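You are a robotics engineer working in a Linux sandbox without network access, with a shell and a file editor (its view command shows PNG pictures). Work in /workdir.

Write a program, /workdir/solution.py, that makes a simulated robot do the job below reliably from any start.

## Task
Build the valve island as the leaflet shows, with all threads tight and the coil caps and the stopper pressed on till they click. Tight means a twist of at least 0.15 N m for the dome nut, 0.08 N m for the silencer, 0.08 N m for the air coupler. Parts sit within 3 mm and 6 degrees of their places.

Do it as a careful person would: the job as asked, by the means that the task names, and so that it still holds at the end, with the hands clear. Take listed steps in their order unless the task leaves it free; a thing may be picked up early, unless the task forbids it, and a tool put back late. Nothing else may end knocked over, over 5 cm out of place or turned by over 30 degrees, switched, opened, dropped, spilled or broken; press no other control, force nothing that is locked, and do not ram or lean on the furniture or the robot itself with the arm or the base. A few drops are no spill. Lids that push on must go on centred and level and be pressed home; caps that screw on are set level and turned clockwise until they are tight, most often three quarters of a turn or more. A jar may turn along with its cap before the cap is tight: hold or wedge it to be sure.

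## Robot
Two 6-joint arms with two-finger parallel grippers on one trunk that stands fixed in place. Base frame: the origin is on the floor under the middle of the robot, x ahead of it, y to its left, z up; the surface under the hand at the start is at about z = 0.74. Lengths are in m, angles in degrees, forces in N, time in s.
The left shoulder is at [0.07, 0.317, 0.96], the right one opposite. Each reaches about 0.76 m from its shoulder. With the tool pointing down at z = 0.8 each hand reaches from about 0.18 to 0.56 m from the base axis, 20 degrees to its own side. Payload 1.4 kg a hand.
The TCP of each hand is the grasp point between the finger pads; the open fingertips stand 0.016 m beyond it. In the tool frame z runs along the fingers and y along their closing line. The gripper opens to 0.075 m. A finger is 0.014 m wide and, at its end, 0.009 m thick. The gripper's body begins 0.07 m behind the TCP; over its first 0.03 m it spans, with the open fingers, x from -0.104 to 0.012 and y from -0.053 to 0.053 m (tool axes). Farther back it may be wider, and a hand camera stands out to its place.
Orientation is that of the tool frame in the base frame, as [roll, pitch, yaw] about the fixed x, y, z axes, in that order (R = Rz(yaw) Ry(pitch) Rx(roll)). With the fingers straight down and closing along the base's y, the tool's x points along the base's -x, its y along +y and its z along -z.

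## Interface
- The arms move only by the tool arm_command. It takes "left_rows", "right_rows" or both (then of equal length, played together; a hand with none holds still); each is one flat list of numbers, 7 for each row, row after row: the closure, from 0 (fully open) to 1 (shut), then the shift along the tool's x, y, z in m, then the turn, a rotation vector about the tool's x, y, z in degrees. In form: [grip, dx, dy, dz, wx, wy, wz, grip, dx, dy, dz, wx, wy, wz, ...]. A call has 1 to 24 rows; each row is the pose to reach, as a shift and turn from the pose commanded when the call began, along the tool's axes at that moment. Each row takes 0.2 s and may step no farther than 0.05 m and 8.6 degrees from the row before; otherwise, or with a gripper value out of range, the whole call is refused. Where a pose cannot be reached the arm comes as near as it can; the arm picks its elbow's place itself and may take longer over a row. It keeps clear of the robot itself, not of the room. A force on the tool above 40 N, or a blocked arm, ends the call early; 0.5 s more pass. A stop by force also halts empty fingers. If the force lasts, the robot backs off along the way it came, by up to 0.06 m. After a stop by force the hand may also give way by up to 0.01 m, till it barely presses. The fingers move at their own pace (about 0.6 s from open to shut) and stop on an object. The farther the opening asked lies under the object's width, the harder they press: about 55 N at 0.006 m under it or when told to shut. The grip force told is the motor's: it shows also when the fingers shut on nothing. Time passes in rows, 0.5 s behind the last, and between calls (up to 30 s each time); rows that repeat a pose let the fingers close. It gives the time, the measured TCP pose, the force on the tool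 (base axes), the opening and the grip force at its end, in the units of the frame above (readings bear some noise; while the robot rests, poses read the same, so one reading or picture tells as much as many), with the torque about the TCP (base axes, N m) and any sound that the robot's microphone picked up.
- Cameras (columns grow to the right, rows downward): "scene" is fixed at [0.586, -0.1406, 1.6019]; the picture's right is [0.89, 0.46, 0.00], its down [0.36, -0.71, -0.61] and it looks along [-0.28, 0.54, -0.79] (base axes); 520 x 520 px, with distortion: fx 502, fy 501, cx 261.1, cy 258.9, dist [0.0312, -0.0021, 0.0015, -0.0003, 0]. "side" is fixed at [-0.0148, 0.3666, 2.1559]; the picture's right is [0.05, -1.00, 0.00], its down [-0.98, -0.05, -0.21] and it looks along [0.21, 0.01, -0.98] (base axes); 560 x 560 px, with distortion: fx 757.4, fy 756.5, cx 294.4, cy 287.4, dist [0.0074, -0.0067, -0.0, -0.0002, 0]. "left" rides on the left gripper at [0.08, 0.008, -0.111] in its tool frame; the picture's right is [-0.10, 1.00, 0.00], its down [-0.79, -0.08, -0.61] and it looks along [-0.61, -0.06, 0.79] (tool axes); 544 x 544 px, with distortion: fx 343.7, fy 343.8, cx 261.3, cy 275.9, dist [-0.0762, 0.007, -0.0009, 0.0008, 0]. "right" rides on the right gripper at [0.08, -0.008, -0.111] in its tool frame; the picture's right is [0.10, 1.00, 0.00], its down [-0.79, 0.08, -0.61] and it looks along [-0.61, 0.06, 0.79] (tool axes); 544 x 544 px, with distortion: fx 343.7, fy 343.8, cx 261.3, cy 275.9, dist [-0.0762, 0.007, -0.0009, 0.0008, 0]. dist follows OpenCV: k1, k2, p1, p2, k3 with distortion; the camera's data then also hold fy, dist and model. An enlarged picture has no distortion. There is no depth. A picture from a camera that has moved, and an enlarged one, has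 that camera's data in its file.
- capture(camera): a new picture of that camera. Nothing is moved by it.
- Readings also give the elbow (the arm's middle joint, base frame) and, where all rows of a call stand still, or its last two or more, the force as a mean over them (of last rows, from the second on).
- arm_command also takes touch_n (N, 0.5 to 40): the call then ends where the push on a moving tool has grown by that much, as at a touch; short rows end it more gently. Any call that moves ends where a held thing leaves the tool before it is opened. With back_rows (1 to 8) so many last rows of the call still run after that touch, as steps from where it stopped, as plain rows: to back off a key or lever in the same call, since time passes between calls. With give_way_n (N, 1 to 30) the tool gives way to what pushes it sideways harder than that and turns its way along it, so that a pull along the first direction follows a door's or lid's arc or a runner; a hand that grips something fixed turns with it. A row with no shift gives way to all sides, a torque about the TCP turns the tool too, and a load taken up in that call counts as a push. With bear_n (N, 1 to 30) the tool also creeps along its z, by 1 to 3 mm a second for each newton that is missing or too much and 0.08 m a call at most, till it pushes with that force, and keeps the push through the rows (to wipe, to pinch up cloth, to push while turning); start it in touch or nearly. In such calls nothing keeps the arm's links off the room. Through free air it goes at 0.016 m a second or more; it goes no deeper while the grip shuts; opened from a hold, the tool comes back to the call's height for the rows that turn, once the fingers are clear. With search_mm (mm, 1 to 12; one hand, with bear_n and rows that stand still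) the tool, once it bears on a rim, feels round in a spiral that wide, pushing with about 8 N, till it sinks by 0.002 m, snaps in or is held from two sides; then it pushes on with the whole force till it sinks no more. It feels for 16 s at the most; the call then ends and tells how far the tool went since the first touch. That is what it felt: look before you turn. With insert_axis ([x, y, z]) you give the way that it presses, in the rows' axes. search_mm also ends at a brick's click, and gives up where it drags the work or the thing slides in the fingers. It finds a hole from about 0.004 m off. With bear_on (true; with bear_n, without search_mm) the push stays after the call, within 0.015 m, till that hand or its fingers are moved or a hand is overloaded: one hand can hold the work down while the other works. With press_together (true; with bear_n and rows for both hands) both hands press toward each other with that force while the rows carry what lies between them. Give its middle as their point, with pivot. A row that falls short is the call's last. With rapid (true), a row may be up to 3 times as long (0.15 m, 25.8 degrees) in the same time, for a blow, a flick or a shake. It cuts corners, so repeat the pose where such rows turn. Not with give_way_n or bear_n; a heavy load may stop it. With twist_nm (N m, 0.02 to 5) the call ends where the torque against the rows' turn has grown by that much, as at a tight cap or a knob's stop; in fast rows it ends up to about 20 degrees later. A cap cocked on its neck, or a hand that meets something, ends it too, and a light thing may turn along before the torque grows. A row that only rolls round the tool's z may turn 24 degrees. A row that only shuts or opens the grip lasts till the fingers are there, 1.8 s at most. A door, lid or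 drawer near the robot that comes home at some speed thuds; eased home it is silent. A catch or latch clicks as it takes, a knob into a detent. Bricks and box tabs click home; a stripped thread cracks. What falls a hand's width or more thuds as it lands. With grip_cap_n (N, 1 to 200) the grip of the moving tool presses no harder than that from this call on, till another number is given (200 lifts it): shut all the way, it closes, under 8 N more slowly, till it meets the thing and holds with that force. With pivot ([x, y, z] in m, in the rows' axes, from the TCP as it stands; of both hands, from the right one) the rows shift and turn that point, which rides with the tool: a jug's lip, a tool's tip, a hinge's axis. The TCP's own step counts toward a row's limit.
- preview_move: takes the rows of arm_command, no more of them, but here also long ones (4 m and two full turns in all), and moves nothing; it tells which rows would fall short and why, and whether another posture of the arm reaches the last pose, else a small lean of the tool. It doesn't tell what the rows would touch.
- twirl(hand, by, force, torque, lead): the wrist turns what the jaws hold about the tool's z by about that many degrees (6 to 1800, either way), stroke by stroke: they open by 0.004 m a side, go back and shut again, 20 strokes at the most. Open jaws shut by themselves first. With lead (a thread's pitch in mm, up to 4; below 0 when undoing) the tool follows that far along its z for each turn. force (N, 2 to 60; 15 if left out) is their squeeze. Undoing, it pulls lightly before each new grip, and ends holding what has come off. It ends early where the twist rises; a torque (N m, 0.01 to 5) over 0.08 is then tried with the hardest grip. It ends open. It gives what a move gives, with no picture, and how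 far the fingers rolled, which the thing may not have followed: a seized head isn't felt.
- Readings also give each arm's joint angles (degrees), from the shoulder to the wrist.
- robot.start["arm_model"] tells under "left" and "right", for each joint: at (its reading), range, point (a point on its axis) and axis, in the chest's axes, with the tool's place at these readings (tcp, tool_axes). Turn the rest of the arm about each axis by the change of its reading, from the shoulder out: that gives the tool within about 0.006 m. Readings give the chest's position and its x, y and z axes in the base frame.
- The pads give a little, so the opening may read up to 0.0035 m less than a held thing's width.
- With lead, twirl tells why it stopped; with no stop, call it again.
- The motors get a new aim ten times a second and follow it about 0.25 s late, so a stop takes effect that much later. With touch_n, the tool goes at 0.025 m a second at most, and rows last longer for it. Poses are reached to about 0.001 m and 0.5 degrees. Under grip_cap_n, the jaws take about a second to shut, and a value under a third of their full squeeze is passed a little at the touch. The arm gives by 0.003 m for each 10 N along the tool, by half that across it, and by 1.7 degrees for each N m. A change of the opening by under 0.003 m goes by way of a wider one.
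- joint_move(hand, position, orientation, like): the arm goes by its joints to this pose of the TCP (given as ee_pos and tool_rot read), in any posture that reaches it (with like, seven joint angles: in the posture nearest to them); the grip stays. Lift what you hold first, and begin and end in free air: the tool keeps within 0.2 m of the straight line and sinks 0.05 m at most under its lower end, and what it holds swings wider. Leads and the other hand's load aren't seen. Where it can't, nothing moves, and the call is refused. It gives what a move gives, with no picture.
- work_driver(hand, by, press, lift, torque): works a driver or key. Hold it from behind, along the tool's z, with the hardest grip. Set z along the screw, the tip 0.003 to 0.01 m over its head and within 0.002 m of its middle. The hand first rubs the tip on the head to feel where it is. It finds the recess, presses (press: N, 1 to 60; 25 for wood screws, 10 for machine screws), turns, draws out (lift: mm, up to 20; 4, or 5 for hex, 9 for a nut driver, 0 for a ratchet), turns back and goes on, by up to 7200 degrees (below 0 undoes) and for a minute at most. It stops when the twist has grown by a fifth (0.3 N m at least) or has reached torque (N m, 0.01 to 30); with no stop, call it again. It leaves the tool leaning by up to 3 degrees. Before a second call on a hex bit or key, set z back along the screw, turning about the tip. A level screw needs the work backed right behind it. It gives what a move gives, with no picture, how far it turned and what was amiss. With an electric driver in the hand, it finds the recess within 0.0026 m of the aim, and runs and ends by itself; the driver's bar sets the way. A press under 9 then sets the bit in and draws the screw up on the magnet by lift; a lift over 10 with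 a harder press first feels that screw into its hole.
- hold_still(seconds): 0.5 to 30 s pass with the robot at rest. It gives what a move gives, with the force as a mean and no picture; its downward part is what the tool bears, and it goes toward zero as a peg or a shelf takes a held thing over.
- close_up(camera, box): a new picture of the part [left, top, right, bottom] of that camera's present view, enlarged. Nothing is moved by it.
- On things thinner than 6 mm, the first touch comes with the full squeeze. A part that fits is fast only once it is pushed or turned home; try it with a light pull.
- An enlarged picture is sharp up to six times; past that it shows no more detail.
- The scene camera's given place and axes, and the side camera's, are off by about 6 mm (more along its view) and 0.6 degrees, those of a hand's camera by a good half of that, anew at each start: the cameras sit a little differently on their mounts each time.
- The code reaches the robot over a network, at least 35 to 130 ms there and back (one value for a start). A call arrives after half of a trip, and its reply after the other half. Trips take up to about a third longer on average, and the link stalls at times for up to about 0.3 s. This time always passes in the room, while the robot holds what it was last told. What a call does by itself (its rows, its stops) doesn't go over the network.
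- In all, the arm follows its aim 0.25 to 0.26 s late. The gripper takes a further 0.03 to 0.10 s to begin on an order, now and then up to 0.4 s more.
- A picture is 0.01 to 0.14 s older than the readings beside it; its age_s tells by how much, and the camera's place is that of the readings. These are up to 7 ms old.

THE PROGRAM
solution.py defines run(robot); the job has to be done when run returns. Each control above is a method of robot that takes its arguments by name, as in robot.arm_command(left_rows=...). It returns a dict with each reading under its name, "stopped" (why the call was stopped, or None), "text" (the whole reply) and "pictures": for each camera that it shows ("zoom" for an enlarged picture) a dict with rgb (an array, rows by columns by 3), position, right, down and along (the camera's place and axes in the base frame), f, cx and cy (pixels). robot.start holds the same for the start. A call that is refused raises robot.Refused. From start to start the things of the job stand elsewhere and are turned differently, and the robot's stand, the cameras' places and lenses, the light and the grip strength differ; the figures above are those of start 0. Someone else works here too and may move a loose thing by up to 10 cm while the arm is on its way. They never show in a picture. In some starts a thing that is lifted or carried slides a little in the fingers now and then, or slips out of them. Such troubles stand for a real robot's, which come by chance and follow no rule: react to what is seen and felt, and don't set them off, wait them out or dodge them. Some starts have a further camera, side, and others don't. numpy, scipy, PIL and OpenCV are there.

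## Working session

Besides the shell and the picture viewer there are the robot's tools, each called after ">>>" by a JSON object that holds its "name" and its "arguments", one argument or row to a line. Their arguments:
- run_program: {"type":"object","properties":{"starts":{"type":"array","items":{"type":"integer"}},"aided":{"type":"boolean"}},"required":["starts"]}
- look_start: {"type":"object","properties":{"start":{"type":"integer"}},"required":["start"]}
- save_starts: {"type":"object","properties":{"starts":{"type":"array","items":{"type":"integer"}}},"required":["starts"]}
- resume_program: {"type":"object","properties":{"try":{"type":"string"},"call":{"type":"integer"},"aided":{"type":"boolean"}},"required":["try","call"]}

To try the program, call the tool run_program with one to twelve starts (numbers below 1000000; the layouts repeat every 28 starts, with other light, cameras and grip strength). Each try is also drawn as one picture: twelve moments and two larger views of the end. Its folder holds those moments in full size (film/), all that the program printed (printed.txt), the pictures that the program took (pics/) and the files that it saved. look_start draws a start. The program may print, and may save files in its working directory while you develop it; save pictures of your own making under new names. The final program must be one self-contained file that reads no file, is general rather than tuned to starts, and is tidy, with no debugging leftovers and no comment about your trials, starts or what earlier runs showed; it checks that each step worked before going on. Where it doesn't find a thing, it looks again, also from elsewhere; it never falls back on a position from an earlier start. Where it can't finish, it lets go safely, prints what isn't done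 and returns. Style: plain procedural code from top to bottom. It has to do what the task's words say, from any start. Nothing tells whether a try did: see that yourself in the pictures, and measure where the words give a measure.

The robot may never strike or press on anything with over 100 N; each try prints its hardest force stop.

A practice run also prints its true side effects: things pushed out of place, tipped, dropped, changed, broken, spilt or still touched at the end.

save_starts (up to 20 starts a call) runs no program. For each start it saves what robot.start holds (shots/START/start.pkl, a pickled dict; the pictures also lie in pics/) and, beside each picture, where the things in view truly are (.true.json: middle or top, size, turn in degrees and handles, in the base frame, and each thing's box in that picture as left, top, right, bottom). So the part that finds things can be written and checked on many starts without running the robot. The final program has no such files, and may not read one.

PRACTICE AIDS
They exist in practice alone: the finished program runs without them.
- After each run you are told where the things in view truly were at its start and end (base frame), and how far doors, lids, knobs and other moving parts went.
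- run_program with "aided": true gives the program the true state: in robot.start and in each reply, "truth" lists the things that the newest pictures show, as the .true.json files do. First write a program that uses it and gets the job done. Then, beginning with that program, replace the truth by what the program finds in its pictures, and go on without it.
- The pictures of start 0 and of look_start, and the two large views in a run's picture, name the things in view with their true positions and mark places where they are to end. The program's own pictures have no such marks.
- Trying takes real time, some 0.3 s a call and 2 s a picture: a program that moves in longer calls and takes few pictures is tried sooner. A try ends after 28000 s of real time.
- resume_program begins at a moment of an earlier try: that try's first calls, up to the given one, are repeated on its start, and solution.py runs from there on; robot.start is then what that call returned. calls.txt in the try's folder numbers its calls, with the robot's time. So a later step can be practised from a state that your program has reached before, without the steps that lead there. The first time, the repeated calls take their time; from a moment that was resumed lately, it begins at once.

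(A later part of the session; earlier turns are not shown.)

```bash
cd /workdir; cat src/g_finding.py src/h_looking.py
```

```text
# ---------------------------------------------------------------- finding things

WANTED = {"gasket": 3, "valve": 3, "bar": 1, "nut": 2, "coil": 3, "cap": 3, "silencer": 2, "coupler": 1, "stopper": 1}
SUPPORTS = {"long rest": 6 * MM, "wide rest": 6 * MM, "holder": 16 * MM, "manifold": PLATE * MM}
FITTING_ALONE = model(MODELS["manifold"].solids[-2:], sign=["blue"])
SEARCH_ORDER = (("long rest", "wide rest", "holder", "driver"),
                ("gasket", "valve", "nut", "coil", "cap", "silencer", "coupler", "stopper"), ("bar",))


def table_colour(view, places):
    """The commonest of the brighter colours at some places on the table."""
    pixels = pixels_of(view, places)
    pixels = pixels[in_sight(view, pixels)].astype(int)
    if len(pixels) < 150:
        return None
    colours = cv2.blur(view.rgb, (3, 3))[pixels[:, 1], pixels[:, 0]].astype(float) + 1
    logs = np.log(colours)
    features = np.c_[logs.mean(1) / 0.2, np.diff(logs) / 0.02]
    near = norm(features[:, None] - features[::7]) < 1
    bright = logs[::7].mean(1) > np.percentile(logs.mean(1), 90) - 0.6
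    return np.median(colours[near[:, (near.sum(0) * bright).argmax()]], 0)


def resting(shape, up, yaw=0.0):
    """A model's pose with one of its own directions up, its lowest point at height 0."""
    R = turn(2, yaw) @ Rotation.align_vectors([UP], [up / norm(up)])[0].as_matrix()
    return pose(R, [0, 0, -(shape.corners @ R[2]).min()])


def resting_poses(kind):
    """Groups of poses, one group for each way that a thing may stand or lie."""
    shape = MODELS[kind]
    step = np.clip(9 * MM / shape.radius, 5 * DEG, 20 * DEG)
    groups = []
    for up in [UP, *shape.lying][kind == "driver":]:
        repeats = shape.symmetry if abs(up[2]) == 1 or kind == "bar" else 1
        yaws = np.arange(0, 2 * np.pi / repeats - 1e-6, step) if repeats else [0]
        groups.append([spun(resting(shape, up), yaw, np.zeros(3)) for yaw in yaws])
    return groups


RESTING = {kind: resting_poses(kind) for kind in MODELS}


def middle_of(thing):
    return apply(thing.pose, MODELS[thing.kind].middle)


def support_levels(view, pixel, things):
    """The heights at which something seen at a pixel may stand."""
    levels = []
    for thing in things:
        if thing.kind in SUPPORTS:
            own = apply(inverse(thing.pose), on_level(view, pixel, TABLE + SUPPORTS[thing.kind] + 5 * MM)[0])
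            if (abs(own[:2]) < MODELS[thing.kind].corners[:, :2].max(0) + 5 * MM).all():
                levels.append(TABLE + SUPPORTS[thing.kind])
    return [TABLE] + levels


def snap_to_edges(view, thing, things, doubt):
    """Refines a thing's pose on the edges in a view, and gives their quality; doubt is along and about the base axes."""
    shape, to_camera = MODELS[thing.kind], inverse(view.pose)
    middle = middle_of(thing)
    centre, per_metre = pixels_of(view, middle), view.f[0] / norm(middle - view.pose[:3, 3])
    half = 1.6 * (shape.radius + 5 * MM) * per_metre + 10
    scale = min(np.clip(45 / shape.radius, 1.4 / MM, 3 / MM) / per_metre, 2.0)
    patch = cut_out(view, np.maximum(centre - half, 0), np.minimum(centre + half, len(view.rgb)), scale)
    near = [(to_camera @ t.pose, MODELS[t.kind].solids) for t in things
            if t.kind != "leaflet" and norm(middle_of(t) - middle) < shape.radius + MODELS[t.kind].radius + 0.04]
    T = to_camera @ thing.pose
    prior = np.linalg.inv(spread_about(thing.pose, middle, doubt))
    fit = fit_edges(patch, T, shape.solids, near, prior, T, np.clip(1.2 * MM * per_metre * scale, 2, 4))
    if fit is None:
        return 0.0
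    thing.pose = view.pose @ fit.pose
    return fit.quality


def explain_blob(view, kind, pixel, things):
    """The best pose of one kind of thing for a blob of its tell-tale colour."""
    shape = MODELS[kind]
    marks = [s for s in shape.solids if s.stuff in shape.sign]
    anchor = np.average([s.middle for s in marks], 0, [s.radius ** 2 for s in marks])
    reach = 7 * MM + 0.35 * max(s.radius for s in marks)
    middle = on_level(view, pixel, TABLE + anchor[2])[0]
    patch = evidence_near(view, shape, middle, reach, things, norm(anchor - shape.middle) + 6 * MM)
    found = []
    for level in [TABLE] if kind in SUPPORTS else support_levels(view, pixel, things):
        for k, group in enumerate(RESTING[kind]):
            height = level + apply(group[0], anchor)[2]
            at = on_level(view, pixel, height)[0]
            starts = [moved(T, at - apply(T, anchor)) for T in group]
            score, T = match(patch, shape, starts, reach, [0, 0, 0, 0], 0)
            found.append((score * (0.93 if k else 1) * (1 if level == TABLE else 0.98), k, T))
    found.sort(key=lambda entry: -entry[0])
    if found[0][0] <= 0:
        return None
    results = []
    for score, k, T in [entry for entry in found[:2] if entry[0] > 0.8 * found[0][0]]:
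        score, T = match(patch, shape, [T], 2 * MM, [0, 0, 0, 6 * MM / shape.radius], 14)
        results.append((score * (0.93 if k else 1), T))
    thing = Record(kind=kind, pose=max(results, key=lambda r: r[0])[1], seat=None)
    thing.rating, thing.edges = judge(patch, shape, thing.pose), 0.0
    if thing.rating.fit < 0.45 or thing.rating.spill > 0.5:
        return None
    if kind in WANTED and crowded(thing, things):
        leaning = Record(**vars(thing))
        leaning.pose = match(patch, shape, [thing.pose], 2 * MM, [6 * MM, *[min(8 * MM / shape.radius, 0.2)] * 3], 60)[1]
        leaning.edges = snap_to_edges(view, leaning, things, np.r_[2 * MM, 2 * MM, 3 * MM, [min(5 * MM / shape.radius, 0.15)] * 3]) - 0.06
    thing.edges = snap_to_edges(view, thing, things, [2 * MM, 2 * MM, 0.3 * MM, 0.005, 0.005, 3 * MM / shape.radius])
    if kind in WANTED and crowded(thing, things) and "leaning" in locals() and leaning.edges > thing.edges:
        thing = leaning
    thing.rating = judge(patch, shape, thing.pose)
    return thing


def convincing(rating):
    return rating.seen > 0.3 and rating.fit > 0.62 + 0.15 * (1 - rating.seen) and rating.spill < 0.3 and rating.worth > 0


def merit(thing):
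    return thing.rating.worth * thing.rating.fit ** 2 * (0.2 + thing.edges) ** 2


def rate(view, thing, others, reach=0.0):
    """Judges a thing in a view, after sliding it by up to reach onto its colours."""
    shape = MODELS[thing.kind]
    patch = evidence_near(view, shape, middle_of(thing), reach + 2 * MM, others)
    T = match(patch, shape, [thing.pose], reach, [0, 0, 0, 0], 0)[1] if reach else thing.pose
    return judge(patch, shape, T), T


def blobs(view, codes, stuff, things, bench):
    """Middles of the blobs of one stuff that lie on the table and that no known thing explains."""
    least = 400 if stuff in ("wood", "slate", "rubber") else 150 if stuff == "black" else 14
    known = paint_things(view, things)
    fits = FITS[STUFFS[stuff], codes]
    kernel = np.ones((3, 3), np.uint8)
    explained = cv2.dilate(((known > 0) & (FITS[known, codes] > 0.2 * fits)).astype(np.uint8), kernel)
    explained |= cv2.dilate((known == STUFFS[stuff]).astype(np.uint8), kernel, iterations=2)
    explained |= paint_things(view, [t for t in things if t.kind == "leaflet"])
    mask = cv2.morphologyEx(((fits > 0.45) & (explained == 0) & (view.hidden == 0)).astype(np.uint8), cv2.MORPH_OPEN, kernel)
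    _, _, boxes, middles = cv2.connectedComponentsWithStats(mask)
    for area, pixel in zip(boxes[1:, 4], middles[1:]):
        place = on_level(view, pixel, TABLE + 0.01)[0]
        per_metre = view.f[0] / norm(place - view.pose[:3, 3])
        x, y, _ = apply(inverse(bench), place)
        if least < area / (per_metre * MM) ** 2 < 16000 and abs(x) < 0.62 and -0.2 < y < 0.42:
            yield pixel


def discover(view, things, bench, groups=SEARCH_ORDER):
    """New things that a view shows, besides the known ones."""
    codes = colour_codes(cv2.blur(view.rgb, (3, 3)), view.table)
    new = []
    for kinds in groups:
        guesses = []
        for stuff in sorted({MODELS[kind].sign[0] for kind in kinds}):
            for pixel in blobs(view, codes, stuff, things + new, bench):
                guesses += [explain_blob(view, kind, pixel, things + new) for kind in kinds if stuff in MODELS[kind].sign]
        for guess in sorted((g for g in guesses if g and convincing(g.rating)), key=lambda g: -merit(g)):
            guess.rating = rate(view, guess, things + new)[0]
            if convincing(guess.rating):
                new.append(guess)
    return new


def plate_places(view, middle, reach):
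    """Poses, best first, at which a plate of the manifold's size stands out from the table within reach of a place."""
    cell_size = 5 * MM
    marks = np.arange(-reach - 0.16, reach + 0.16, cell_size)
    places = np.stack(np.meshgrid(middle[0] + marks, middle[1] + marks, [TABLE + PLATE * MM]), -1)[:, :, 0]
    pixels = pixels_of(view, places)
    codes = colour_codes(sample(cv2.blur(view.rgb, (5, 5)), pixels), view.table)
    votes = np.tanh(LOG_FITS[STUFFS["alu"], codes] - LOG_FITS[STUFFS["table"], codes] + 0.5) * (FITS[STUFFS["alu"], codes] > 0.05)
    votes = (np.maximum(votes, -0.3) * in_sight(view, pixels)).astype(np.float32)
    near = (norm((places - middle)[..., :2]) < reach).astype(np.uint8)
    x, y = np.meshgrid(*[np.arange(-34, 35) * cell_size] * 2)
    peaks = []
    for yaw in np.arange(0, 180, 3) * DEG:
        outside = np.maximum(abs(x * np.cos(yaw) + y * np.sin(yaw)) - 0.135, abs(y * np.cos(yaw) - x * np.sin(yaw)) - 0.042)
        kernel = np.where(outside < 0, 1, -1.0 * ((outside > 0.008) & (outside < 0.035))).astype(np.float32)
        _, height, _, (i, j) = cv2.minMaxLoc(cv2.filter2D(votes, -1, kernel, borderType=cv2.BORDER_CONSTANT), near)
        peaks.append((height, pose(turn(2, yaw), [*places[j, i, :2], TABLE])))
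    poses = [T for _, T in sorted(peaks, key=lambda peak: -peak[0])]
    return [T for k, T in enumerate(poses) if all(norm((T - other)[:3, 3]) > 0.03 for other in poses[:k])]


def find_manifold(view, middle, reach, error, things=()):
    """The manifold within reach of a place, with the quality of its edges; the camera may be off by the angle error."""
    shape, to_camera = MODELS["manifold"], inverse(view.pose)
    prior = np.diag(np.array([0.02, 0.02, 0.3 * error, error, error, 0.1]) ** -2.0)
    best = Record(quality=0.0)
    for place in plate_places(view, middle, reach)[:4]:
        patch = evidence_near(view, shape, place[:3, 3], 0.025, things)
        for T in (place, spun(place, np.pi)):
            T = to_camera @ match(patch, shape, [T], 0.02, [0.2 * error, 0.7 * error, 0.7 * error, 2 * DEG], 30)[1]
            for blur in (7, 4):
                fit = fit_edges(view, T, shape.solids, [], prior, T, blur)
                if fit is not None and fit.support > 100:
                    T, best = fit.pose, max(best, fit, key=lambda fit: fit.quality)
        if best.quality > 0.7:
            break
    return Record(kind="manifold", pose=view.pose @ best.pose, seat=np.eye(4), quality=best.quality) if best.quality > 0.5 else None


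def bench_of(work):
    """The manifold's frame, turned so that y points away from the robot."""
    return work if work[0, 1] > 0 else spun(work, np.pi)


def find_leaflet(view, things):
    """The leaflet stands beyond the work and faces it; it is told from the wall by the table before its foot."""
    work = things[0].pose
    away = work[:3, 1] * np.sign(work[0, 1])
    heading = np.arctan2(away[1], away[0]) - np.pi / 2
    along = np.linspace(-0.2, 0.2, 41)[:, None] * [1, 0, 0]
    paper = np.vstack([along + [0, 0.15 * k, 0.26 * k] for k in (0.02, 0.05, 0.3, 0.6, 0.95)])
    table = np.vstack([along + [0, y, 0] for y in (-0.008, -0.02)]
                      + [[[x, y, 0] for x in (-0.22, -0.24, 0.22, 0.24) for y in np.linspace(-0.01, 0.02, 6)]])
    poses = np.array([pose(turn(2, heading), work[:3, 3]) @ pose(turn(2, angle * DEG), [x, y, 0]) for angle in range(-24, 25, 3)
                      for x in np.arange(-0.16, 0.161, 0.01) for y in np.arange(0.24, 0.42, 0.008)])
    codes = colour_codes(cv2.blur(view.rgb, (5, 5)), view.table)
    votes = np.tanh(LOG_FITS[STUFFS["white"], codes] - LOG_FITS[STUFFS["table"], codes]) * (view.hidden == 0)
    scores = 0
    for points, sign in ((paper, 1), (table, -2)):
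        pixels = pixels_of(view, points @ poses[:, :3, :3].transpose(0, 2, 1) + poses[:, None, :3, 3])
        scores = scores + sign * (sample(votes.astype(np.float32), pixels) * in_sight(view, pixels)).sum(1)
    return Record(kind="leaflet", pose=poses[scores.argmax()], seat=None)


# ---------------------------------------------------------------- things as obstacles

def columns_of(thing):
    """Upright columns that hold a thing: x, y, cosine and sine of the turn, half sizes, rounding, top."""
    solids, T = MODELS[thing.kind].solids, thing.pose
    if thing.kind == "leaflet":
        solids = [block(-211, 211, 150 * k / 8, 220, 0, 260 * (k + 1) / 8, "white") for k in range(8)]
    columns = []
    for solid in solids:
        corners = apply(T, solid.corners)
        if solid.round is not None and abs(T[2, 2]) > 0.99:
            columns.append([*corners.mean(0)[:2], 1, 0, 0, 0, solid.round[2:].max(), corners[:, 2].max()])
            continue
        (x, y), (w, h), angle = cv2.minAreaRect((corners[:, :2] / MM).astype(np.float32))
        columns.append([x * MM, y * MM, np.cos(angle * DEG), np.sin(angle * DEG), w * MM / 2, h * MM / 2, 0, corners[:, 2].max()])
    return np.array(columns)


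def gap_to(columns, points):
    """How far each point is from the nearest column."""
    dx, dy = points[..., :1] - columns[:, 0], points[..., 1:2] - columns[:, 1]
    a = abs(dx * columns[:, 2] + dy * columns[:, 3]) - columns[:, 4]
    b = abs(dy * columns[:, 2] - dx * columns[:, 3]) - columns[:, 5]
    aside = np.hypot(np.maximum(a, 0), np.maximum(b, 0)) + np.minimum(np.maximum(a, b), 0) - columns[:, 6]
    return np.maximum(aside, points[..., 2:] - columns[:, 7]).min(-1, initial=1.0)


def crowded(thing, things):
    """Whether a thing lies so near another that it may rest on it."""
    others = [columns_of(t) for t in things if t is not thing and t.kind != "leaflet"]
    corners = apply(thing.pose, MODELS[thing.kind].corners)
    points = np.vstack([corners + (corners[::-1] - corners) * k for k in np.linspace(0, 0.5, 8)]) * [1, 1, 0]
    return bool(others) and gap_to(np.vstack(others), points).min() < 2 * MM


# ---------------------------------------------------------------- taking pictures

SCENE_ZOOM = 3
FINE = 5 / MM


def hide_robot(cell, view, own=None):
    """Masks the platform and the arms in a view, and the gripper of the hand that took it."""
    for tile in PLATFORM_TILES:
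        if apply(inverse(view.pose), tile.corners)[:, 2].min() > 0.01:
            paint(view.hidden, view, tile, np.eye(4), 1)
    for hand, arm in cell.arms.items():
        if hand == own:
            mask = paint(np.zeros_like(view.hidden), view, model(gripper(arm.width)), tool_pose(cell, hand), 1)
            view.hidden |= cv2.dilate(mask, np.ones((3, 3), np.uint8), iterations=int(view.f[0] / 170))
            continue
        centres, radii = arm_balls(hand, arm.q)
        seen = apply(inverse(view.pose), centres)
        for point, pixel, radius in zip(seen, project(view, seen), radii):
            if point[2] > 0.3 * norm(point):
                cv2.circle(view.hidden, tuple(int(n) for n in pixel), int(radius * view.f[0] / point[2]), 1, -1)


def allow_for_exposure(view, things):
    """Scales a view's table colour to the brightness of the table and the plate in it."""
    small = cut_out(view, np.zeros(2), np.array(view.hidden.shape, float), 0.2)
    known, shade = paint_things(small, things), shades(small.rgb, view.table)
    plate = known == STUFFS["alu"]
    grey = (small.hidden == 0) & (abs(shade[..., 1:]) < 0.7).all(-1) & ((known == 0) | plate) & (shade[..., 0] > -0.7)
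    if grey.sum() > 500:
        view.table = view.table * np.exp(np.percentile((shade[..., 0] - 0.25 * plate)[grey], 65))


def shoot(cell, hand, middle=None, radius=0.0):
    """A picture from a hand's camera: its whole view, or an enlarged one of a ball."""
    arm, lens = cell.arms[hand], cell.lenses[hand]
    if middle is None:
        view = view_of(cell.robot.capture(camera=hand)["pictures"][hand])
    else:
        size = len(lens.rgb)
        seen = apply(inverse(camera_pose(cell, hand)), middle)
        half = np.clip(radius * lens.f[0] * norm(seen) / max(seen[2], 0.02) ** 2, size / 12, size / 2)
        centre = np.clip(project(lens, seen), half, size - half)
        view = view_of(cell.robot.close_up(camera=hand, box=[*map(float, centre - half), *map(float, centre + half)])["pictures"]["zoom"])
    arm.q = backward(hand, view.pose @ inverse(arm.mount))
    view.pose, view.hand = camera_pose(cell, hand), hand
    hide_robot(cell, view, hand)
    if middle is None:
        places = table_places(cell.bench, (-0.4, 0.4), (-0.09, 0.25), 0.01)
        colour = table_colour(view, places[gap_to(columns_of(cell.things[0]), places) > 0.02])
        lens.tables += [] if colour is None else [colour]
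    colours = np.array(lens.tables or cell.lenses["scene"].tables)
    view.table = np.median(colours / colours.mean(1)[:, None], 0) * np.median(colours.mean(1))
    if middle is None and colour is not None:
        view.table *= np.clip(colour.mean() / view.table.mean(), 0.7, 1.4)
    else:
        allow_for_exposure(view, cell.things)
    return view


def piece_together(lens, tiles):
    """Joins enlarged pictures; each has its own exposure, and is matched to the others where they overlap."""
    size = (SCENE_ZOOM * len(lens.rgb),) * 2
    f, c = lens.f[[0, 0]] * SCENE_ZOOM, lens.c * SCENE_ZOOM
    rgb, filled = np.zeros((*size, 3), np.float16), np.zeros(size, bool)
    gain = 1.0
    for tile in sorted(tiles, key=lambda tile: norm(tile.c - len(tile.rgb) / 2)):
        warp = np.c_[np.diag(f / tile.f), c - f / tile.f * tile.c]
        colours = cv2.warpAffine(tile.rgb, warp, size)
        inside = cv2.warpAffine(np.pad(np.ones(np.array(tile.hidden.shape) - 4, np.uint8), 2), warp, size, flags=cv2.INTER_NEAREST) > 0
        shared = inside & filled & (colours[..., 1] > 40) & (colours[..., 1] < 225)
        if shared.sum() > 200:
            gain = np.median(rgb[shared, 1].astype(np.float32) / colours[shared, 1])
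        rgb[inside & ~filled] = colours[inside & ~filled] * gain
        filled |= inside
    return Record(pose=lens.pose, rgb=np.minimum(rgb + 0.5, 255).astype(np.uint8), hidden=(~filled).astype(np.uint8),
                  f=f, c=c, dist=np.zeros(5), hand=None)


def scene_view(cell, places):
    """One large picture from the scene camera, pieced together from enlarged ones that show the places."""
    lens = cell.lenses["scene"]
    size = len(lens.rgb)
    side = size / SCENE_ZOOM + 5
    pixels = pixels_of(lens, places)
    pixels = pixels[in_sight(lens, pixels)]
    steps = lambda span: np.linspace(span.min(), max(span.max() - side, span.min()), int(np.ptp(span) / (side - 5)) + 1)
    tiles = []
    for top in steps(pixels[:, 1]):
        span = pixels[(pixels[:, 1] >= top) & (pixels[:, 1] <= top + side), 0]
        for left in steps(span) if len(span) else ():
            corner = np.minimum([left, top], size - side)
            reply = cell.robot.close_up(camera="scene", box=[*map(float, corner), *map(float, corner + side)])
            tiles.append(view_of(reply["pictures"]["zoom"]))
    view = piece_together(lens, tiles)
    hide_robot(cell, view)
    view.table = table_colour(view, table_places(pose(p=on_level(lens, lens.c, TABLE)[0]), (-0.22, 0.22), (-0.22, 0.22), 0.008))
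    lens.tables.append(view.table)
    return view


def table_places(T, xs, ys, step=0.02):
    """A grid of points on the table, in the frame T."""
    grid = np.stack(np.meshgrid(np.arange(xs[0], xs[1] + MM, step), np.arange(ys[0], ys[1] + MM, step), [0]), -1)
    return apply(T, grid.reshape(-1, 3))


# ---------------------------------------------------------------- measuring

def measure(cell, view, shape, place, others=(), count=None):
    """Finds a model in a hand's picture near the pose place(x), and corrects the filter by it.

    Gives the edge fit, or None where the model is not there.
    """
    def seen(x):
        return inverse(camera_pose(cell, view.hand, x)) @ place(x)

    view.pose = camera_pose(cell, view.hand)
    T, expected, doubt = place(cell.x), seen(cell.x), doubt_of(cell, seen)
    per_metre = view.f[0] / norm(apply(expected, shape.middle))
    shifts = np.sqrt(np.diag(doubt)[:3].max())
    turns = np.sqrt(np.diag(T[:3, :3] @ doubt[3:, 3:] @ T[:3, :3].T))
    error = shifts + 0.5 * turns.max() * min(shape.radius, 0.05)
    if error * per_metre > 7 and count is None:
        patch = evidence_near(view, shape, apply(T, shape.middle), 3 * error, others)
        step = max(3 * MM / shape.radius, 2 * DEG)
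        n = int(2.5 * turns[2] / step) if shape.symmetry != ROUND else 0
        starts = [spun(T, k * step, apply(T, shape.middle)) for k in range(-n, n + 1)]
        T = match(patch, shape, starts, 3 * error, [min(shifts, 0.01), *np.minimum(turns, [0.15, 0.15, step])], 40)[1]
        error = min(error, 0.6 * MM + 0.015 * shape.radius)
    to_camera = inverse(view.pose)
    bodies = [(to_camera @ t.pose, MODELS[t.kind].solids) for t in others if in_front(view, t)]
    fit = fit_edges(view, to_camera @ T, shape.solids, bodies, np.linalg.inv(doubt), expected, np.clip(error * per_metre, 2, 7), count)
    if fit is None or fit.quality < 0.3 or learn_fit(cell, seen, fit, 45) > 45:
        return None
    view.pose = camera_pose(cell, view.hand)
    refresh(cell)
    return fit


def in_front(view, thing):
    """Whether a thing may show in a view."""
    seen, radius = apply(inverse(view.pose), middle_of(thing)), MODELS[thing.kind].radius
    border = 1.5 * radius * view.f[0] / max(seen[2], 0.01)
    pixel = project(view, seen)
    return thing.kind != "leaflet" and seen[2] > -radius and (pixel > -border).all() and (pixel < len(view.rgb) + border).all()


def refresh(cell):
    """Puts the manifold, and all that is mounted on it, where the filter has it."""
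    for thing in cell.things:
        if thing.seat is not None:
            thing.pose = manifold_pose(cell) @ thing.seat


def measure_manifold(cell, view, also=()):
    return measure(cell, view, MODELS["manifold"], lambda x: manifold_pose(cell, x), cell.things[1:] + list(also))


def measure_fingers(cell, hand):
    """Shows the filter where the fingertips stand in the hand's picture."""
    width = cell.arms[hand].width
    view = shoot(cell, hand, apply(tool_pose(cell, hand), np.array([0, 0, 8 * MM])), width / 2 + 0.018)
    view.hidden[:] = 0
    return measure(cell, view, model(gripper(width)), lambda x: tool_pose(cell, hand, x), count=2)
```

```bash
cd /workdir; cat src/i_routes.py; for f in build ed rig sh util exp5 det; do echo "#### $f"; cat dev/$f.py; done; cat solution.py
```

```text
# ---------------------------------------------------------------- keeping clear of things

FIXED_COLUMNS = np.array([[0.0415, 0, 1, 0, 0.1265, 0.434, 0, 0.868], [-0.04, 0, 1, 0, 0, 0, 0.05, 2.5]])
FOLDED = np.array([0, -5, 102, 72, 0, 0]) * DEG
PARKED = 95 * DEG


def hand_balls(opening):
    """Balls (x, y, z, radius) in the tool frame that hold the fingers, the gripper's body, the camera and the wrist."""
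    balls = []
    for z, x0, thick, n in ((16, -7, 5, 4), (11, -9, 6.5, 4), (5, -12, 8, 4), (-2, -16, 9, 4), (-10, -25, 10, 5),
                            (-19, -36, 12.5, 5), (-30, -52, 16, 5), (-44, -95, 21, 7), (-58, -95, 24, 7)):
        balls += [(x, side * (opening / 2 / MM + y), z, 0.07 * (16 - z))
                  for x in np.linspace(x0, 7, n) for y in (0.3 * thick, thick) for side in (-1, 1)]
    balls += [(x, y, -76, 12) for x in np.linspace(-98, 6, 6) for y in np.linspace(-47, 47, 6)]
    balls += [(x, y, -130, 21) for x in (72, 88) for y in (-10, 10)] + [(x, 0, -150, 16) for x in (20, 45)]
    balls += [(-44, 0, z, 52) for z in (-125, -170, -215)]
    return np.array(balls) * MM


def arm_balls(hand, q):
    """Middles and radii of coarse balls that hold a whole arm."""
    T, _, (base, lift, elbow, wrist, _, _) = linkage(hand, q)
    k = np.linspace(0, 1, 7)[:, None]
    hand_points = apply(T, np.array([[-44, 0, -170], [-44, 0, -120], [-44, 25, -70], [-44, -25, -70], [-15, 25, -20], [-15, -25, -20], [70, 0, -135]]) * MM)
    return (np.vstack([base - 0.06 * UP, lift + (elbow - lift) * k, elbow + (wrist - elbow) * k, hand_points]),
            np.r_[np.full(15, 0.055), 0.06, 0.06, 0.065, 0.065, 0.04, 0.04, 0.035])


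def obstacles(cell, without=()):
    return np.vstack([FIXED_COLUMNS] + [columns_of(t) for t in cell.things if all(t is not other for other in without)])


def clearance(columns, poses, balls):
    """The narrowest gap between the balls and the columns at each tool pose; gaps over 3 cm are not told apart."""
    gaps = np.full(len(poses), 0.03)
    for first in range(0, len(poses), 64):
        some = poses[first:first + 64]
        points = (balls[:, :3] @ some[:, :3, :3].transpose(0, 2, 1) + some[:, None, :3, 3]).astype(np.float32)
        low = points[..., 2] - balls[:, 3]
        x, y = points[..., 0], points[..., 1]
        for column in columns:
            reach = norm(column[4:6]) + column[6] + 0.03 + balls[:, 3]
            i, j = np.nonzero((low < column[7] + 0.03) & (abs(x - column[0]) < reach) & (abs(y - column[1]) < reach))
            if len(i):
                np.minimum.at(gaps, first + i, gap_to(column[None], points[i, j]) - balls[j, 3])
    return gaps


def above_table(poses, balls):
    return (poses[:, 2, :3] @ balls[:, :3].T - balls[:, 3]).min(1) + poses[:, 2, 3] - TABLE


def room_in_joints(q):
    """How far postures are from the nearest joint limit."""
    return np.minimum(q - LOWEST, HIGHEST - q).min(-1)


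def gaps_along(cell, hand, postures, columns):
    """The narrowest gap of the hand, its load and the forearm at each of some postures."""
    arm = cell.arms[hand]
    balls = np.vstack([hand_balls(max(arm.width, arm.opening)), np.c_[arm.load, np.zeros(len(arm.load))]])
    poses = np.array([tool_pose(cell, hand, q=q) for q in postures])
    gaps = np.minimum(clearance(columns, poses, balls), above_table(poses, balls))
    forearms = np.array([arm_balls(hand, q)[0][8:15] for q in postures])
    return np.minimum(gaps, gap_to(columns[columns[:, 7] > 0.85], forearms).min(1) - 0.055)


def raised(cell, hand, q, height):
    """The posture with the tool lifted to a height, and drawn in as far as that needs."""
    T = tool_pose(cell, hand, q=q)
    inward = (shoulder(hand) - T[:3, 3]) * [1, 1, 0]
    trials = joints_for(cell, hand, np.array([moved(T, UP * max(height - T[2, 3], 0) + inward * k) for k in np.arange(0, 0.4, 0.02)]))
    good = np.flatnonzero(room_in_joints(trials) > 0)
    return trials[good[0]] if len(good) else q


def route(cell, hand, goal, without=()):
    """Joint readings, row by row, on a short way to a posture that keeps clear of things."""
    arm, columns = cell.arms[hand], obstacles(cell, without)
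    wanted = 0.022 if arm.calibrated else 0.03
    ends = gaps_along(cell, hand, [arm.q, goal], columns) - 3 * MM
    lifts = [[raised(cell, hand, q, height) for q in (arm.q, goal)] for height in (0.83, 0.87, 0.92, 0.98)]
    folded = [FOLDED + q * [1, 0, 0, 0, 0, 1] for q in (arm.q, goal)]
    choices = [[], *lifts[:3], [lifts[1][0], (folded[0] + folded[1]) / 2, lifts[1][1]], lifts[3],
               [lifts[2][0], *folded, lifts[2][1]], [lifts[3][0], *folded, lifts[3][1]]]
    best, widest = None, -np.inf
    for stops in choices:
        stops = [arm.q, *stops, goal]
        rows = [q for a, b in zip(stops, stops[1:]) if norm(b - a) > 0.1 * DEG for q in swing(hand, a, b)] or [goal]
        fine = np.array([a + (b - a) * k for a, b in zip([arm.q] + rows, rows) for k in (0.5, 1)])
        places = np.array([forward(hand, q)[:3, 3] for q in [arm.q, *fine]])
        leeway = np.minimum(ends[0] + 0.3 * norm((places[1:] - places[0])[:, :2]), ends[1] + 0.3 * norm((places[1:] - places[-1])[:, :2]))
        margin = (gaps_along(cell, hand, fine, columns) - np.minimum(leeway, wanted)).min()
        if margin > widest:
            best, widest = rows, margin
        if margin >= -1e-6:
            break
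    return best


def park(cell, hand):
    """Folds an arm away to its own side."""
    goal = FOLDED + [SIDE[hand] * PARKED, 0, 0, 0, 0, 0]
    if abs(cell.arms[hand].q - goal).max() > 8 * DEG:
        drive(cell, hand, [row(q) for q in route(cell, hand, goal)])


def travel(cell, hand, goal, opening=None, without=()):
    """Takes an arm to a posture, after moving the other one out of the way."""
    park(cell, "left" if hand == "right" else "right")
    rows = route(cell, hand, goal, without)
    return drive(cell, hand, [row(q, opening) for q in rows + rows[-1:]])


def viewpoints(cell, hand, target, distances, count, random):
    """Safe postures from which a hand's camera sees a point above its fingers, each with the direction of the view."""
    arm = cell.arms[hand]
    heading = np.arctan2(*(target - shoulder(hand))[1::-1])
    to_tool = inverse(camera_in_tool(cell, hand))
    poses = []
    for _ in range(count):
        R = turn(2, heading + random.uniform(-1.9, 1.9)) @ turn(1, random.uniform(-0.6, 0.5)) @ turn(0, random.uniform(-0.4, 0.4)) @ FINGERS_DOWN
        ray = np.array([random.uniform(-0.15, 0.15), random.uniform(-0.36, -0.2), 1])
        sight = apply(inverse(to_tool), ray / norm(ray) * random.uniform(*distances))
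        poses.append(pose(R, target - R @ sight))
    poses = np.array(poses)
    q = joints_for(cell, hand, poses)
    rays = target - (poses @ inverse(to_tool))[:, :3, 3]
    rays /= norm(rays)[:, None]
    balls = hand_balls(FULL_OPENING) + [0, 0, 0, 0 if arm.calibrated else 0.03]
    good = (room_in_joints(q) > 8 * DEG) & (rays[:, 2] < -0.62) & (above_table(poses, balls) > 0.04)
    good[good] = clearance(obstacles(cell), poses[good], balls) > 0.025
    good &= (norm((poses[:, :3, 3] - shoulder(hand))[:, :2]) > 0.19) & (q[:, 0] * SIDE[hand] > -70 * DEG)
    return q[good], rays[good]


# ---------------------------------------------------------------- getting to know the place

def calibrate(cell, hand):
    """Looks at the manifold from several postures and at the fingertips, till the arm's errors are known."""
    arm, random = cell.arms[hand], np.random.default_rng(1)
    visited, found = [], 0
    for attempt in range(9):
        target = apply(manifold_pose(cell), np.array([0, 0, PLATE * MM]))
        q, rays = viewpoints(cell, hand, target, (0.2, 0.32) if found else (0.3, 0.36), 1500, random)
        if not len(q):
            continue
        if found:
            novelty = np.min([norm((q - other) * [1.5, 1, 1, 1, 1, 0.5]) for other in visited], 0)
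            goal = q[(novelty - 0.15 * norm(q - arm.q)).argmax()]
        else:
            goal = q[(rays[:, 2] + 0.2 * norm(q[:, 4:]) + 0.3 * attempt * random.random(len(q))).argmin()]
        travel(cell, hand, goal, 0.075 if attempt % 2 else 0.06)
        visited.append(goal)
        if attempt < 3:
            measure_fingers(cell, hand)
        found += measure_manifold(cell, shoot(cell, hand)) is not None
        arm.calibrated = found >= 3
        if found == 6:
            return True
    return arm.calibrated


def register_scene(cell, view, found):
    """Corrects the scene camera's pose, so that the manifold found in its view lies where the hands saw it."""
    T = inverse(view.pose) @ found
    A = slope(lambda x: unshift(inverse(T) @ shift(x) @ T), np.zeros(6)) * np.repeat([5 * MM, 0.45 * DEG], 3)
    doubt = A @ A.T + np.diag([0.01, 0.01, 1e-4, 1e-4, 1e-4, 0.03]) ** 2
    fit = fit_edges(view, T, MODELS["manifold"].solids, [], np.linalg.inv(doubt), T, 3)
    view.pose = cell.lenses["scene"].pose = manifold_pose(cell) @ inverse(T if fit is None or fit.quality < 0.5 else fit.pose)


def get_bearings(cell):
    """Finds the manifold and the leaflet, calibrates both arms and the scene camera, and gives the scene's view."""
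    for hand in SIDE:
        park(cell, hand)
    view = scene_view(cell, table_places(pose(p=TABLE * UP), (0.12, 0.9), (-0.75, 0.9)))
    work = find_manifold(view, np.array([0.4, 0.1, TABLE]), 0.45)
    found = work.pose
    cell.things, cell.bench = [work], bench_of(found)
    leaflet = find_leaflet(view, cell.things)
    cell.things.append(leaflet)
    set_manifold(cell, found, 7 * MM)
    for hand in sorted(SIDE, key=lambda hand: SIDE[hand] * found[1, 3]):
        calibrate(cell, hand)
    learn(cell, lambda x, now=cell.x[MANIFOLD].copy(): x[MANIFOLD] - now, np.eye(3) / (0.05 * MM) ** 2)
    register_scene(cell, view, found)
    cell.bench, leaflet.pose = bench_of(work.pose), work.pose @ inverse(found) @ leaflet.pose
    return view


def new_cell(robot):
    start = robot.start
    lenses = {name: view_of(start["pictures"][name]) for name in ("scene", "left", "right")}
    for lens in lenses.values():
        lens.tables = []
    size = PART.stop
    cell = Record(robot=robot, arms={hand: new_arm(hand, start) for hand in SIDE}, lenses=lenses, clock=0.0, things=[],
                  x=np.zeros(size), P=np.zeros((size, size)), manifold_start=np.eye(4), part_start=np.eye(4), holder=None)
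    for where in ARM_STATE.values():
        cell.x[where], cell.P[where, where] = ARM_USUAL, np.diag(ARM_DOUBT) ** 2
    return cell
#### build
import glob
def source(): return ''.join(open(f).read() for f in sorted(glob.glob('/workdir/src/*.py')))
def build(path='/workdir/dev/prog.py'): open(path,'w').write(source())
if __name__=='__main__': build()
#### ed
import glob,re
def sub(old,new,count=1):
    hits=[f for f in sorted(glob.glob('/workdir/src/*.py')) if old in open(f).read()]
    assert len(hits)==1,(len(hits),old[:80])
    s=open(hits[0]).read();assert count==0 or s.count(old)==count,(s.count(old),old[:80]);open(hits[0],'w').write(s.replace(old,new))
def put(code,after=None):
    """replace a top-level function (or add it after another one)"""
    code=code.strip('\n')+'\n';name=re.match(r'def (\w+)',code).group(1)
    for f in sorted(glob.glob('/workdir/src/*.py')):
        s=open(f).read();m=re.search(r'^def %s\(.*?(?=\n\n\n\S|\Z)'%(after or name),s,re.S|re.M)
        if m:
            old=m.group(0);tail='\n' if old.endswith('\n') else ''
            new=(old.rstrip('\n')+'\n\n\n' if after else '')+code.rstrip('\n')+tail
            open(f,'w').write(s[:m.start()]+new+s[m.end():]);return
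    raise Exception('no '+name)
def drop(name):
    for f in sorted(glob.glob('/workdir/src/*.py')):
        s=open(f).read();m=re.search(r'\n\n^def %s\(.*?(?:\n(?=\n\n\S)|\Z)'%name,s,re.S|re.M)
        if m:open(f,'w').write(s[:m.start()]+s[m.end():]);return
    raise Exception('no '+name)
#### rig
# development wrapper: logs calls, keeps pictures with their cameras, saves checkpoints
import os;os.environ['OMP_NUM_THREADS']=os.environ['OPENBLAS_NUM_THREADS']='1'
import sys,time,pickle,json,traceback,copy
sys.path.insert(0,'/workdir/dev')
import numpy as np,cv2,types
cv2.setNumThreads(1)
import build
prog=types.ModuleType('prog');sys.modules['prog']=prog;SRC=build.source();open('prog_used.py','w').write(SRC);exec(compile(SRC,os.path.abspath('prog_used.py'),'exec'),prog.__dict__)
from prog import *
np.set_printoptions(precision=2,suppress=True,linewidth=200)
LOG=open('log.txt','w');T0=time.time()
G=types.SimpleNamespace(calls=0,clock=0,truth=None,n=0,last=None)
def log(*a):
    print('[%d %.0f/%.0f/%.0f]'%(G.calls,G.clock,time.time()-T0,time.process_time()),*a,file=LOG);LOG.flush()
class Proxy:
    def __init__(s,r):s.r=r;s.start=r.start;s.Refused=r.Refused;G.truth=r.start.get('truth');s.f=open('texts.txt','w')
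    def __getattr__(s,n):
        f=getattr(s.r,n)
        def call(**k):
            try:r=f(**k)
            finally:G.calls+=1
            G.clock=r.get('clock',G.clock);G.truth=r.get('truth') or G.truth;G.last=r
            print(G.calls,n,{a:(len(b)//7 if 'rows' in a and isinstance(b,list) else b) for a,b in k.items()},'\n',r['text'] if n not in('capture','close_up') else '',file=s.f);s.f.flush()
            if r.get('stopped'):log('  STOP',n,r['stopped'])
            return r
        return call
def keep(name,obj):pickle.dump(obj,open(name+'.pkl','wb'))
def snap(cell):
    c=copy.copy(cell);c.robot=None;return c
def pack(v):
    u=copy.copy(v);u.rgb=cv2.imencode('.jpg',v.rgb,[1,97,cv2.IMWRITE_JPEG_SAMPLING_FACTOR,cv2.IMWRITE_JPEG_SAMPLING_FACTOR_444])[1];u.hidden=cv2.imencode('.png',v.hidden)[1];return u
def light(cell):
    c=snap(cell);c.lenses={k:Record(**{**vars(l),'rgb':np.zeros((len(l.rgb),1,3),np.uint8),'hidden':np.zeros((len(l.rgb),1),np.uint8)}) for k,l in c.lenses.items()};return c
def hook(name):
    def deco(w):
        f=getattr(prog,name);g=lambda *a,**k:w(f,*a,**k);setattr(prog,name,g);globals()[name]=g;return g
    return deco
os.makedirs('m',exist_ok=True)
NAME={id(m):k for k,m in MODELS.items()}
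@hook('fit_edges')
def _(f,*a,**k):
    G.fit=f(*a,**k);G.fit0=a[1];return G.fit
@hook('learn_fit')
def _(f,*a,**k):
    G.strain=f(*a,**k);return G.strain
@hook('measure')
def _(f,cell,view,shape,place,*a,**k):
    G.n+=1;G.fit=None;G.strain=-1;name=NAME.get(id(shape),'fingers');before=inverse(camera_pose(cell,view.hand))@place(cell.x)
    keep('m/%03d'%G.n,dict(cell=light(cell),view=pack(view),name=name,others=a[0] if a else k.get('others',()),call=G.calls))
    r=f(cell,view,shape,place,*a,**k);after=inverse(camera_pose(cell,view.hand))@place(cell.x);d=unshift(inverse(before)@after)
    im=view.rgb[:,:,::-1].copy();im[view.hidden>0]=im[view.hidden>0]*.8+[40,0,0]
    if G.fit is not None:
        for p in project(view,apply(G.fit.pose,G.fit.edges.points)):cv2.circle(im,tuple(int(round(x*16)) for x in p),12,(0,0,255) if r is None else (255,0,255),-1,cv2.LINE_AA,4)
    cv2.imwrite('m/%03d_%s.jpg'%(G.n,name),im)
    log('  measure',G.n,name,'OK' if r else 'FAIL','q %.2f sup %d strain %.1f'%((G.fit.quality,G.fit.support,G.strain) if G.fit else (0,0,0)),'moved',d[:3]/MM,d[3:]/DEG)
    return r
@hook('drive')
def _(f,cell,hand,rows,*a,**k):
    r=f(cell,hand,rows,*a,**k);arm=cell.arms[hand];e=(forward(hand,arm.q)-forward(hand,rows[-1].q))[:3,3]
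    log('  drive',hand,len(rows),k or '','err',e/MM,'dq',(arm.q-rows[-1].q)/DEG,'F',arm.force,'w %.1f'%(arm.width/MM),'z %.1f'%((tool_pose(cell,hand)[2,3]-TABLE)/MM));return r
def guarded(f):
    def run(robot):
        try:f(Proxy(robot))
        except Exception:log(traceback.format_exc());print(traceback.format_exc()[-600:])
        log('end')
    return run
#### sh
import sys,glob;sys.path.insert(0,'/workdir/dev')
from sheet import sheet
d=sys.argv[1];cols=int(sys.argv[2]);size=int(sys.argv[3]);ns=[]
for a in sys.argv[4:]:
    ns+=list(range(int(a.split('-')[0]),int(a.split('-')[-1])+1))
sheet([f for n in ns for f in glob.glob(f'/workdir/runs/{d}/m/{n:03d}_*.jpg')],'/workdir/pics/s.png',cols,size)
#### util
import sys,pickle,json,time,glob,os;sys.path.insert(0,'/workdir/dev')
import build;build.build()
from prog import *
import prog
from sheet import sheet
np.set_printoptions(precision=2,suppress=True,linewidth=170)
KIND={'valve manifold':'manifold','valve gasket':'gasket','air valve':'valve','solenoid coil':'coil','clamp bar':'bar','coil cap':'cap','dome nut':'nut','silencer':'silencer','air coupler':'coupler'}
def tthing(t):
    k=KIND[t['name']];m=MODELS[k];R=turn(2,t['yaw']*DEG);p=np.array(t['centre'])-R@m.middle;p[2]=t['foot_top_z'][0];return Record(kind=k,pose=pose(R,p),tilt=t['tilt'],centre=np.array(t['centre']),seat=None)
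def truth(k):
    out={}
    for f in glob.glob(f'/workdir/shots/{k%28}/pics/*.true.json'):
        for t in json.load(open(f))['things']:
            if t['name'] in KIND:out[tuple(t['centre'])]=tthing(t)
    return sorted(out.values(),key=lambda t:t.kind!='manifold')
def overlay(v,things,k=1,text=True):
    im=cv2.resize(v.rgb[:,:,::-1],None,fx=k,fy=k,interpolation=cv2.INTER_CUBIC);u=Record(**vars(v));u.f=v.f*k;u.c=(v.c+.5)*k-.5
    for t in things:
        c=paint(np.zeros(im.shape[:2],np.uint8),u,MODELS[t.kind],t.pose);e=(cv2.dilate(c,np.ones((2,2)))!=cv2.erode(c,np.ones((2,2))));im[e]=(255,0,255)
        if text and e.any():
            p=pixels_of(u,middle_of(t));r=getattr(t,'rating',None);cv2.putText(im,t.kind+('' if r is None else ' %d/%d'%(r.fit*100,r.spill*100)),(int(p[0])+8,int(p[1])-8),0,.5,(0,255,255),1,cv2.LINE_AA)
    return im
def show_edges(v,e,k=1):
    im=cv2.resize(v.rgb[:,:,::-1],None,fx=k,fy=k,interpolation=cv2.INTER_CUBIC)
    for p in e.pixels: cv2.circle(im,tuple(int(round(((x+.5)*k-.5)*16)) for x in p),10,(0,0,255),-1,cv2.LINE_AA,4)
    return im
sys.modules['prog']=prog
def unpack(u):
    v=Record(**vars(u));v.rgb=cv2.imdecode(u.rgb,1);v.hidden=cv2.imdecode(u.hidden,0);return v
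def mload(run,n):
    d=pickle.load(open(f'/workdir/runs/{run}/m/{n:03d}.pkl','rb'));d['view']=unpack(d['view']);return Record(**d)
def fit_image(v,fit,k=1):
    im=cv2.resize(v.rgb[:,:,::-1],None,fx=k,fy=k,interpolation=cv2.INTER_CUBIC)
    if fit is not None:
        for p in project(v,apply(fit.pose,fit.edges.points)):cv2.circle(im,tuple(int(round(((x+.5)*k-.5)*16)) for x in p),11,(255,0,255),-1,cv2.LINE_AA,4)
    return im
def pfile(f):
    p=json.load(open(f[:-3]+'json'));p['rgb']=cv2.imread(f)[:,:,::-1];return view_of(p)
def mosaic(run):
    lens=pfile(f'/workdir/runs/{run}/pics/000_scene.png');tiles=[]
    for f in sorted(glob.glob(f'/workdir/runs/{run}/pics/*.png'),key=lambda f:int(f.split('/')[-1].split('_')[0])):
        if '/000_' in f:continue
        t=pfile(f)
        if norm(t.pose[:3,3]-lens.pose[:3,3])>.01:break
        tiles.append(t)
    v=piece_together(lens,tiles);cell=Record(arms={h:Record(q=FOLDED+[SIDE[h]*PARKED,0,0,0,0,0]) for h in SIDE});hide_robot(cell,v)
    v.table=table_colour(v, table_places(pose(p=on_level(lens, lens.c, TABLE)[0]), (-0.22, 0.22), (-0.22, 0.22), 0.008));return v
RUNS=sorted(os.path.basename(d) for d in glob.glob('/workdir/runs/01[01]_*'))
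#### exp5
from rig import *
@hook('scene_view')
def _(f,*a):
    v=f(*a);keep('scene0',pack(v));return v
@guarded
def run(robot):
    cell=new_cell(robot)
    v=get_bearings(cell);keep('scene',pack(v))
    for h in SIDE:
        x=cell.x[ARM_STATE[h]];log('cal',h,cell.arms[h].calibrated,'off',x[OFFSET]/DEG,'flex',x[FLEX]/DEG,'mount',x[MOUNT][:3]/MM,x[MOUNT][3:]/DEG,'slack',x[SLACK]/DEG,x[STAND]/MM)
    keep('end',snap(cell))
#### det
# detection on the stored mosaics, compared with truth
from util import *
def registered(run):
    k=int(run.split('start')[1]);v=mosaic(run);tr=truth(k)
    m=find_manifold(v,np.array([.4,.1,TABLE]),.42,.5*DEG);v.pose=tr[0].pose@inverse(m.pose)@v.pose;return v,tr
def one(run):
    v,tr=registered(run);t0=time.time();th=[tr[0]];th.append(find_leaflet(v,th));th+=discover(v,th,bench_of(tr[0].pose));s=''
    for t in th[2:]:
        o=[u for u in tr if u.kind==t.kind and norm(u.centre-middle_of(t))<.012];t.true=o[0] if o else None
    for kind in list(WANTED)+['long rest','wide rest','holder','driver']:
        l=[t for t in th if t.kind==kind];n=WANTED.get(kind,1)
        bad=len(l)!=n or any(u.kind==kind and not any(t.true is u for t in l) for u in tr)
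        if bad:s+=' | %s %d/%d '%(kind,len(l),n)+' '.join('%s%d/%d/%d'%('' if t.true else '?',t.rating.fit*100,t.edges*100,t.rating.seen*100) for t in l)
    e=[norm((t.true.centre-middle_of(t)))/MM for t in th[2:] if t.true]
    print(run,'%.1fs'%(time.time()-t0),'err %.1f max %.1f'%(np.median(e),max(e)),'minq %.2f'%min(t.edges for t in th[2:] if t.true),s,flush=True)
    pickle.dump((th,v.pose),open(f'/tmp/det_{run}.pkl','wb'));im=overlay(v,th);im[v.hidden>0]//=2;cv2.imwrite(f'/tmp/det_{run}.jpg',im)
if __name__=='__main__':
    from multiprocessing import Pool
    cv2.setNumThreads(1)
    Pool(2).map(one,sys.argv[1:] or [r for r in RUNS if r!='010_start16'],1)
import sys;sys.path.insert(0,'/workdir/dev')
from exp5 import run
```

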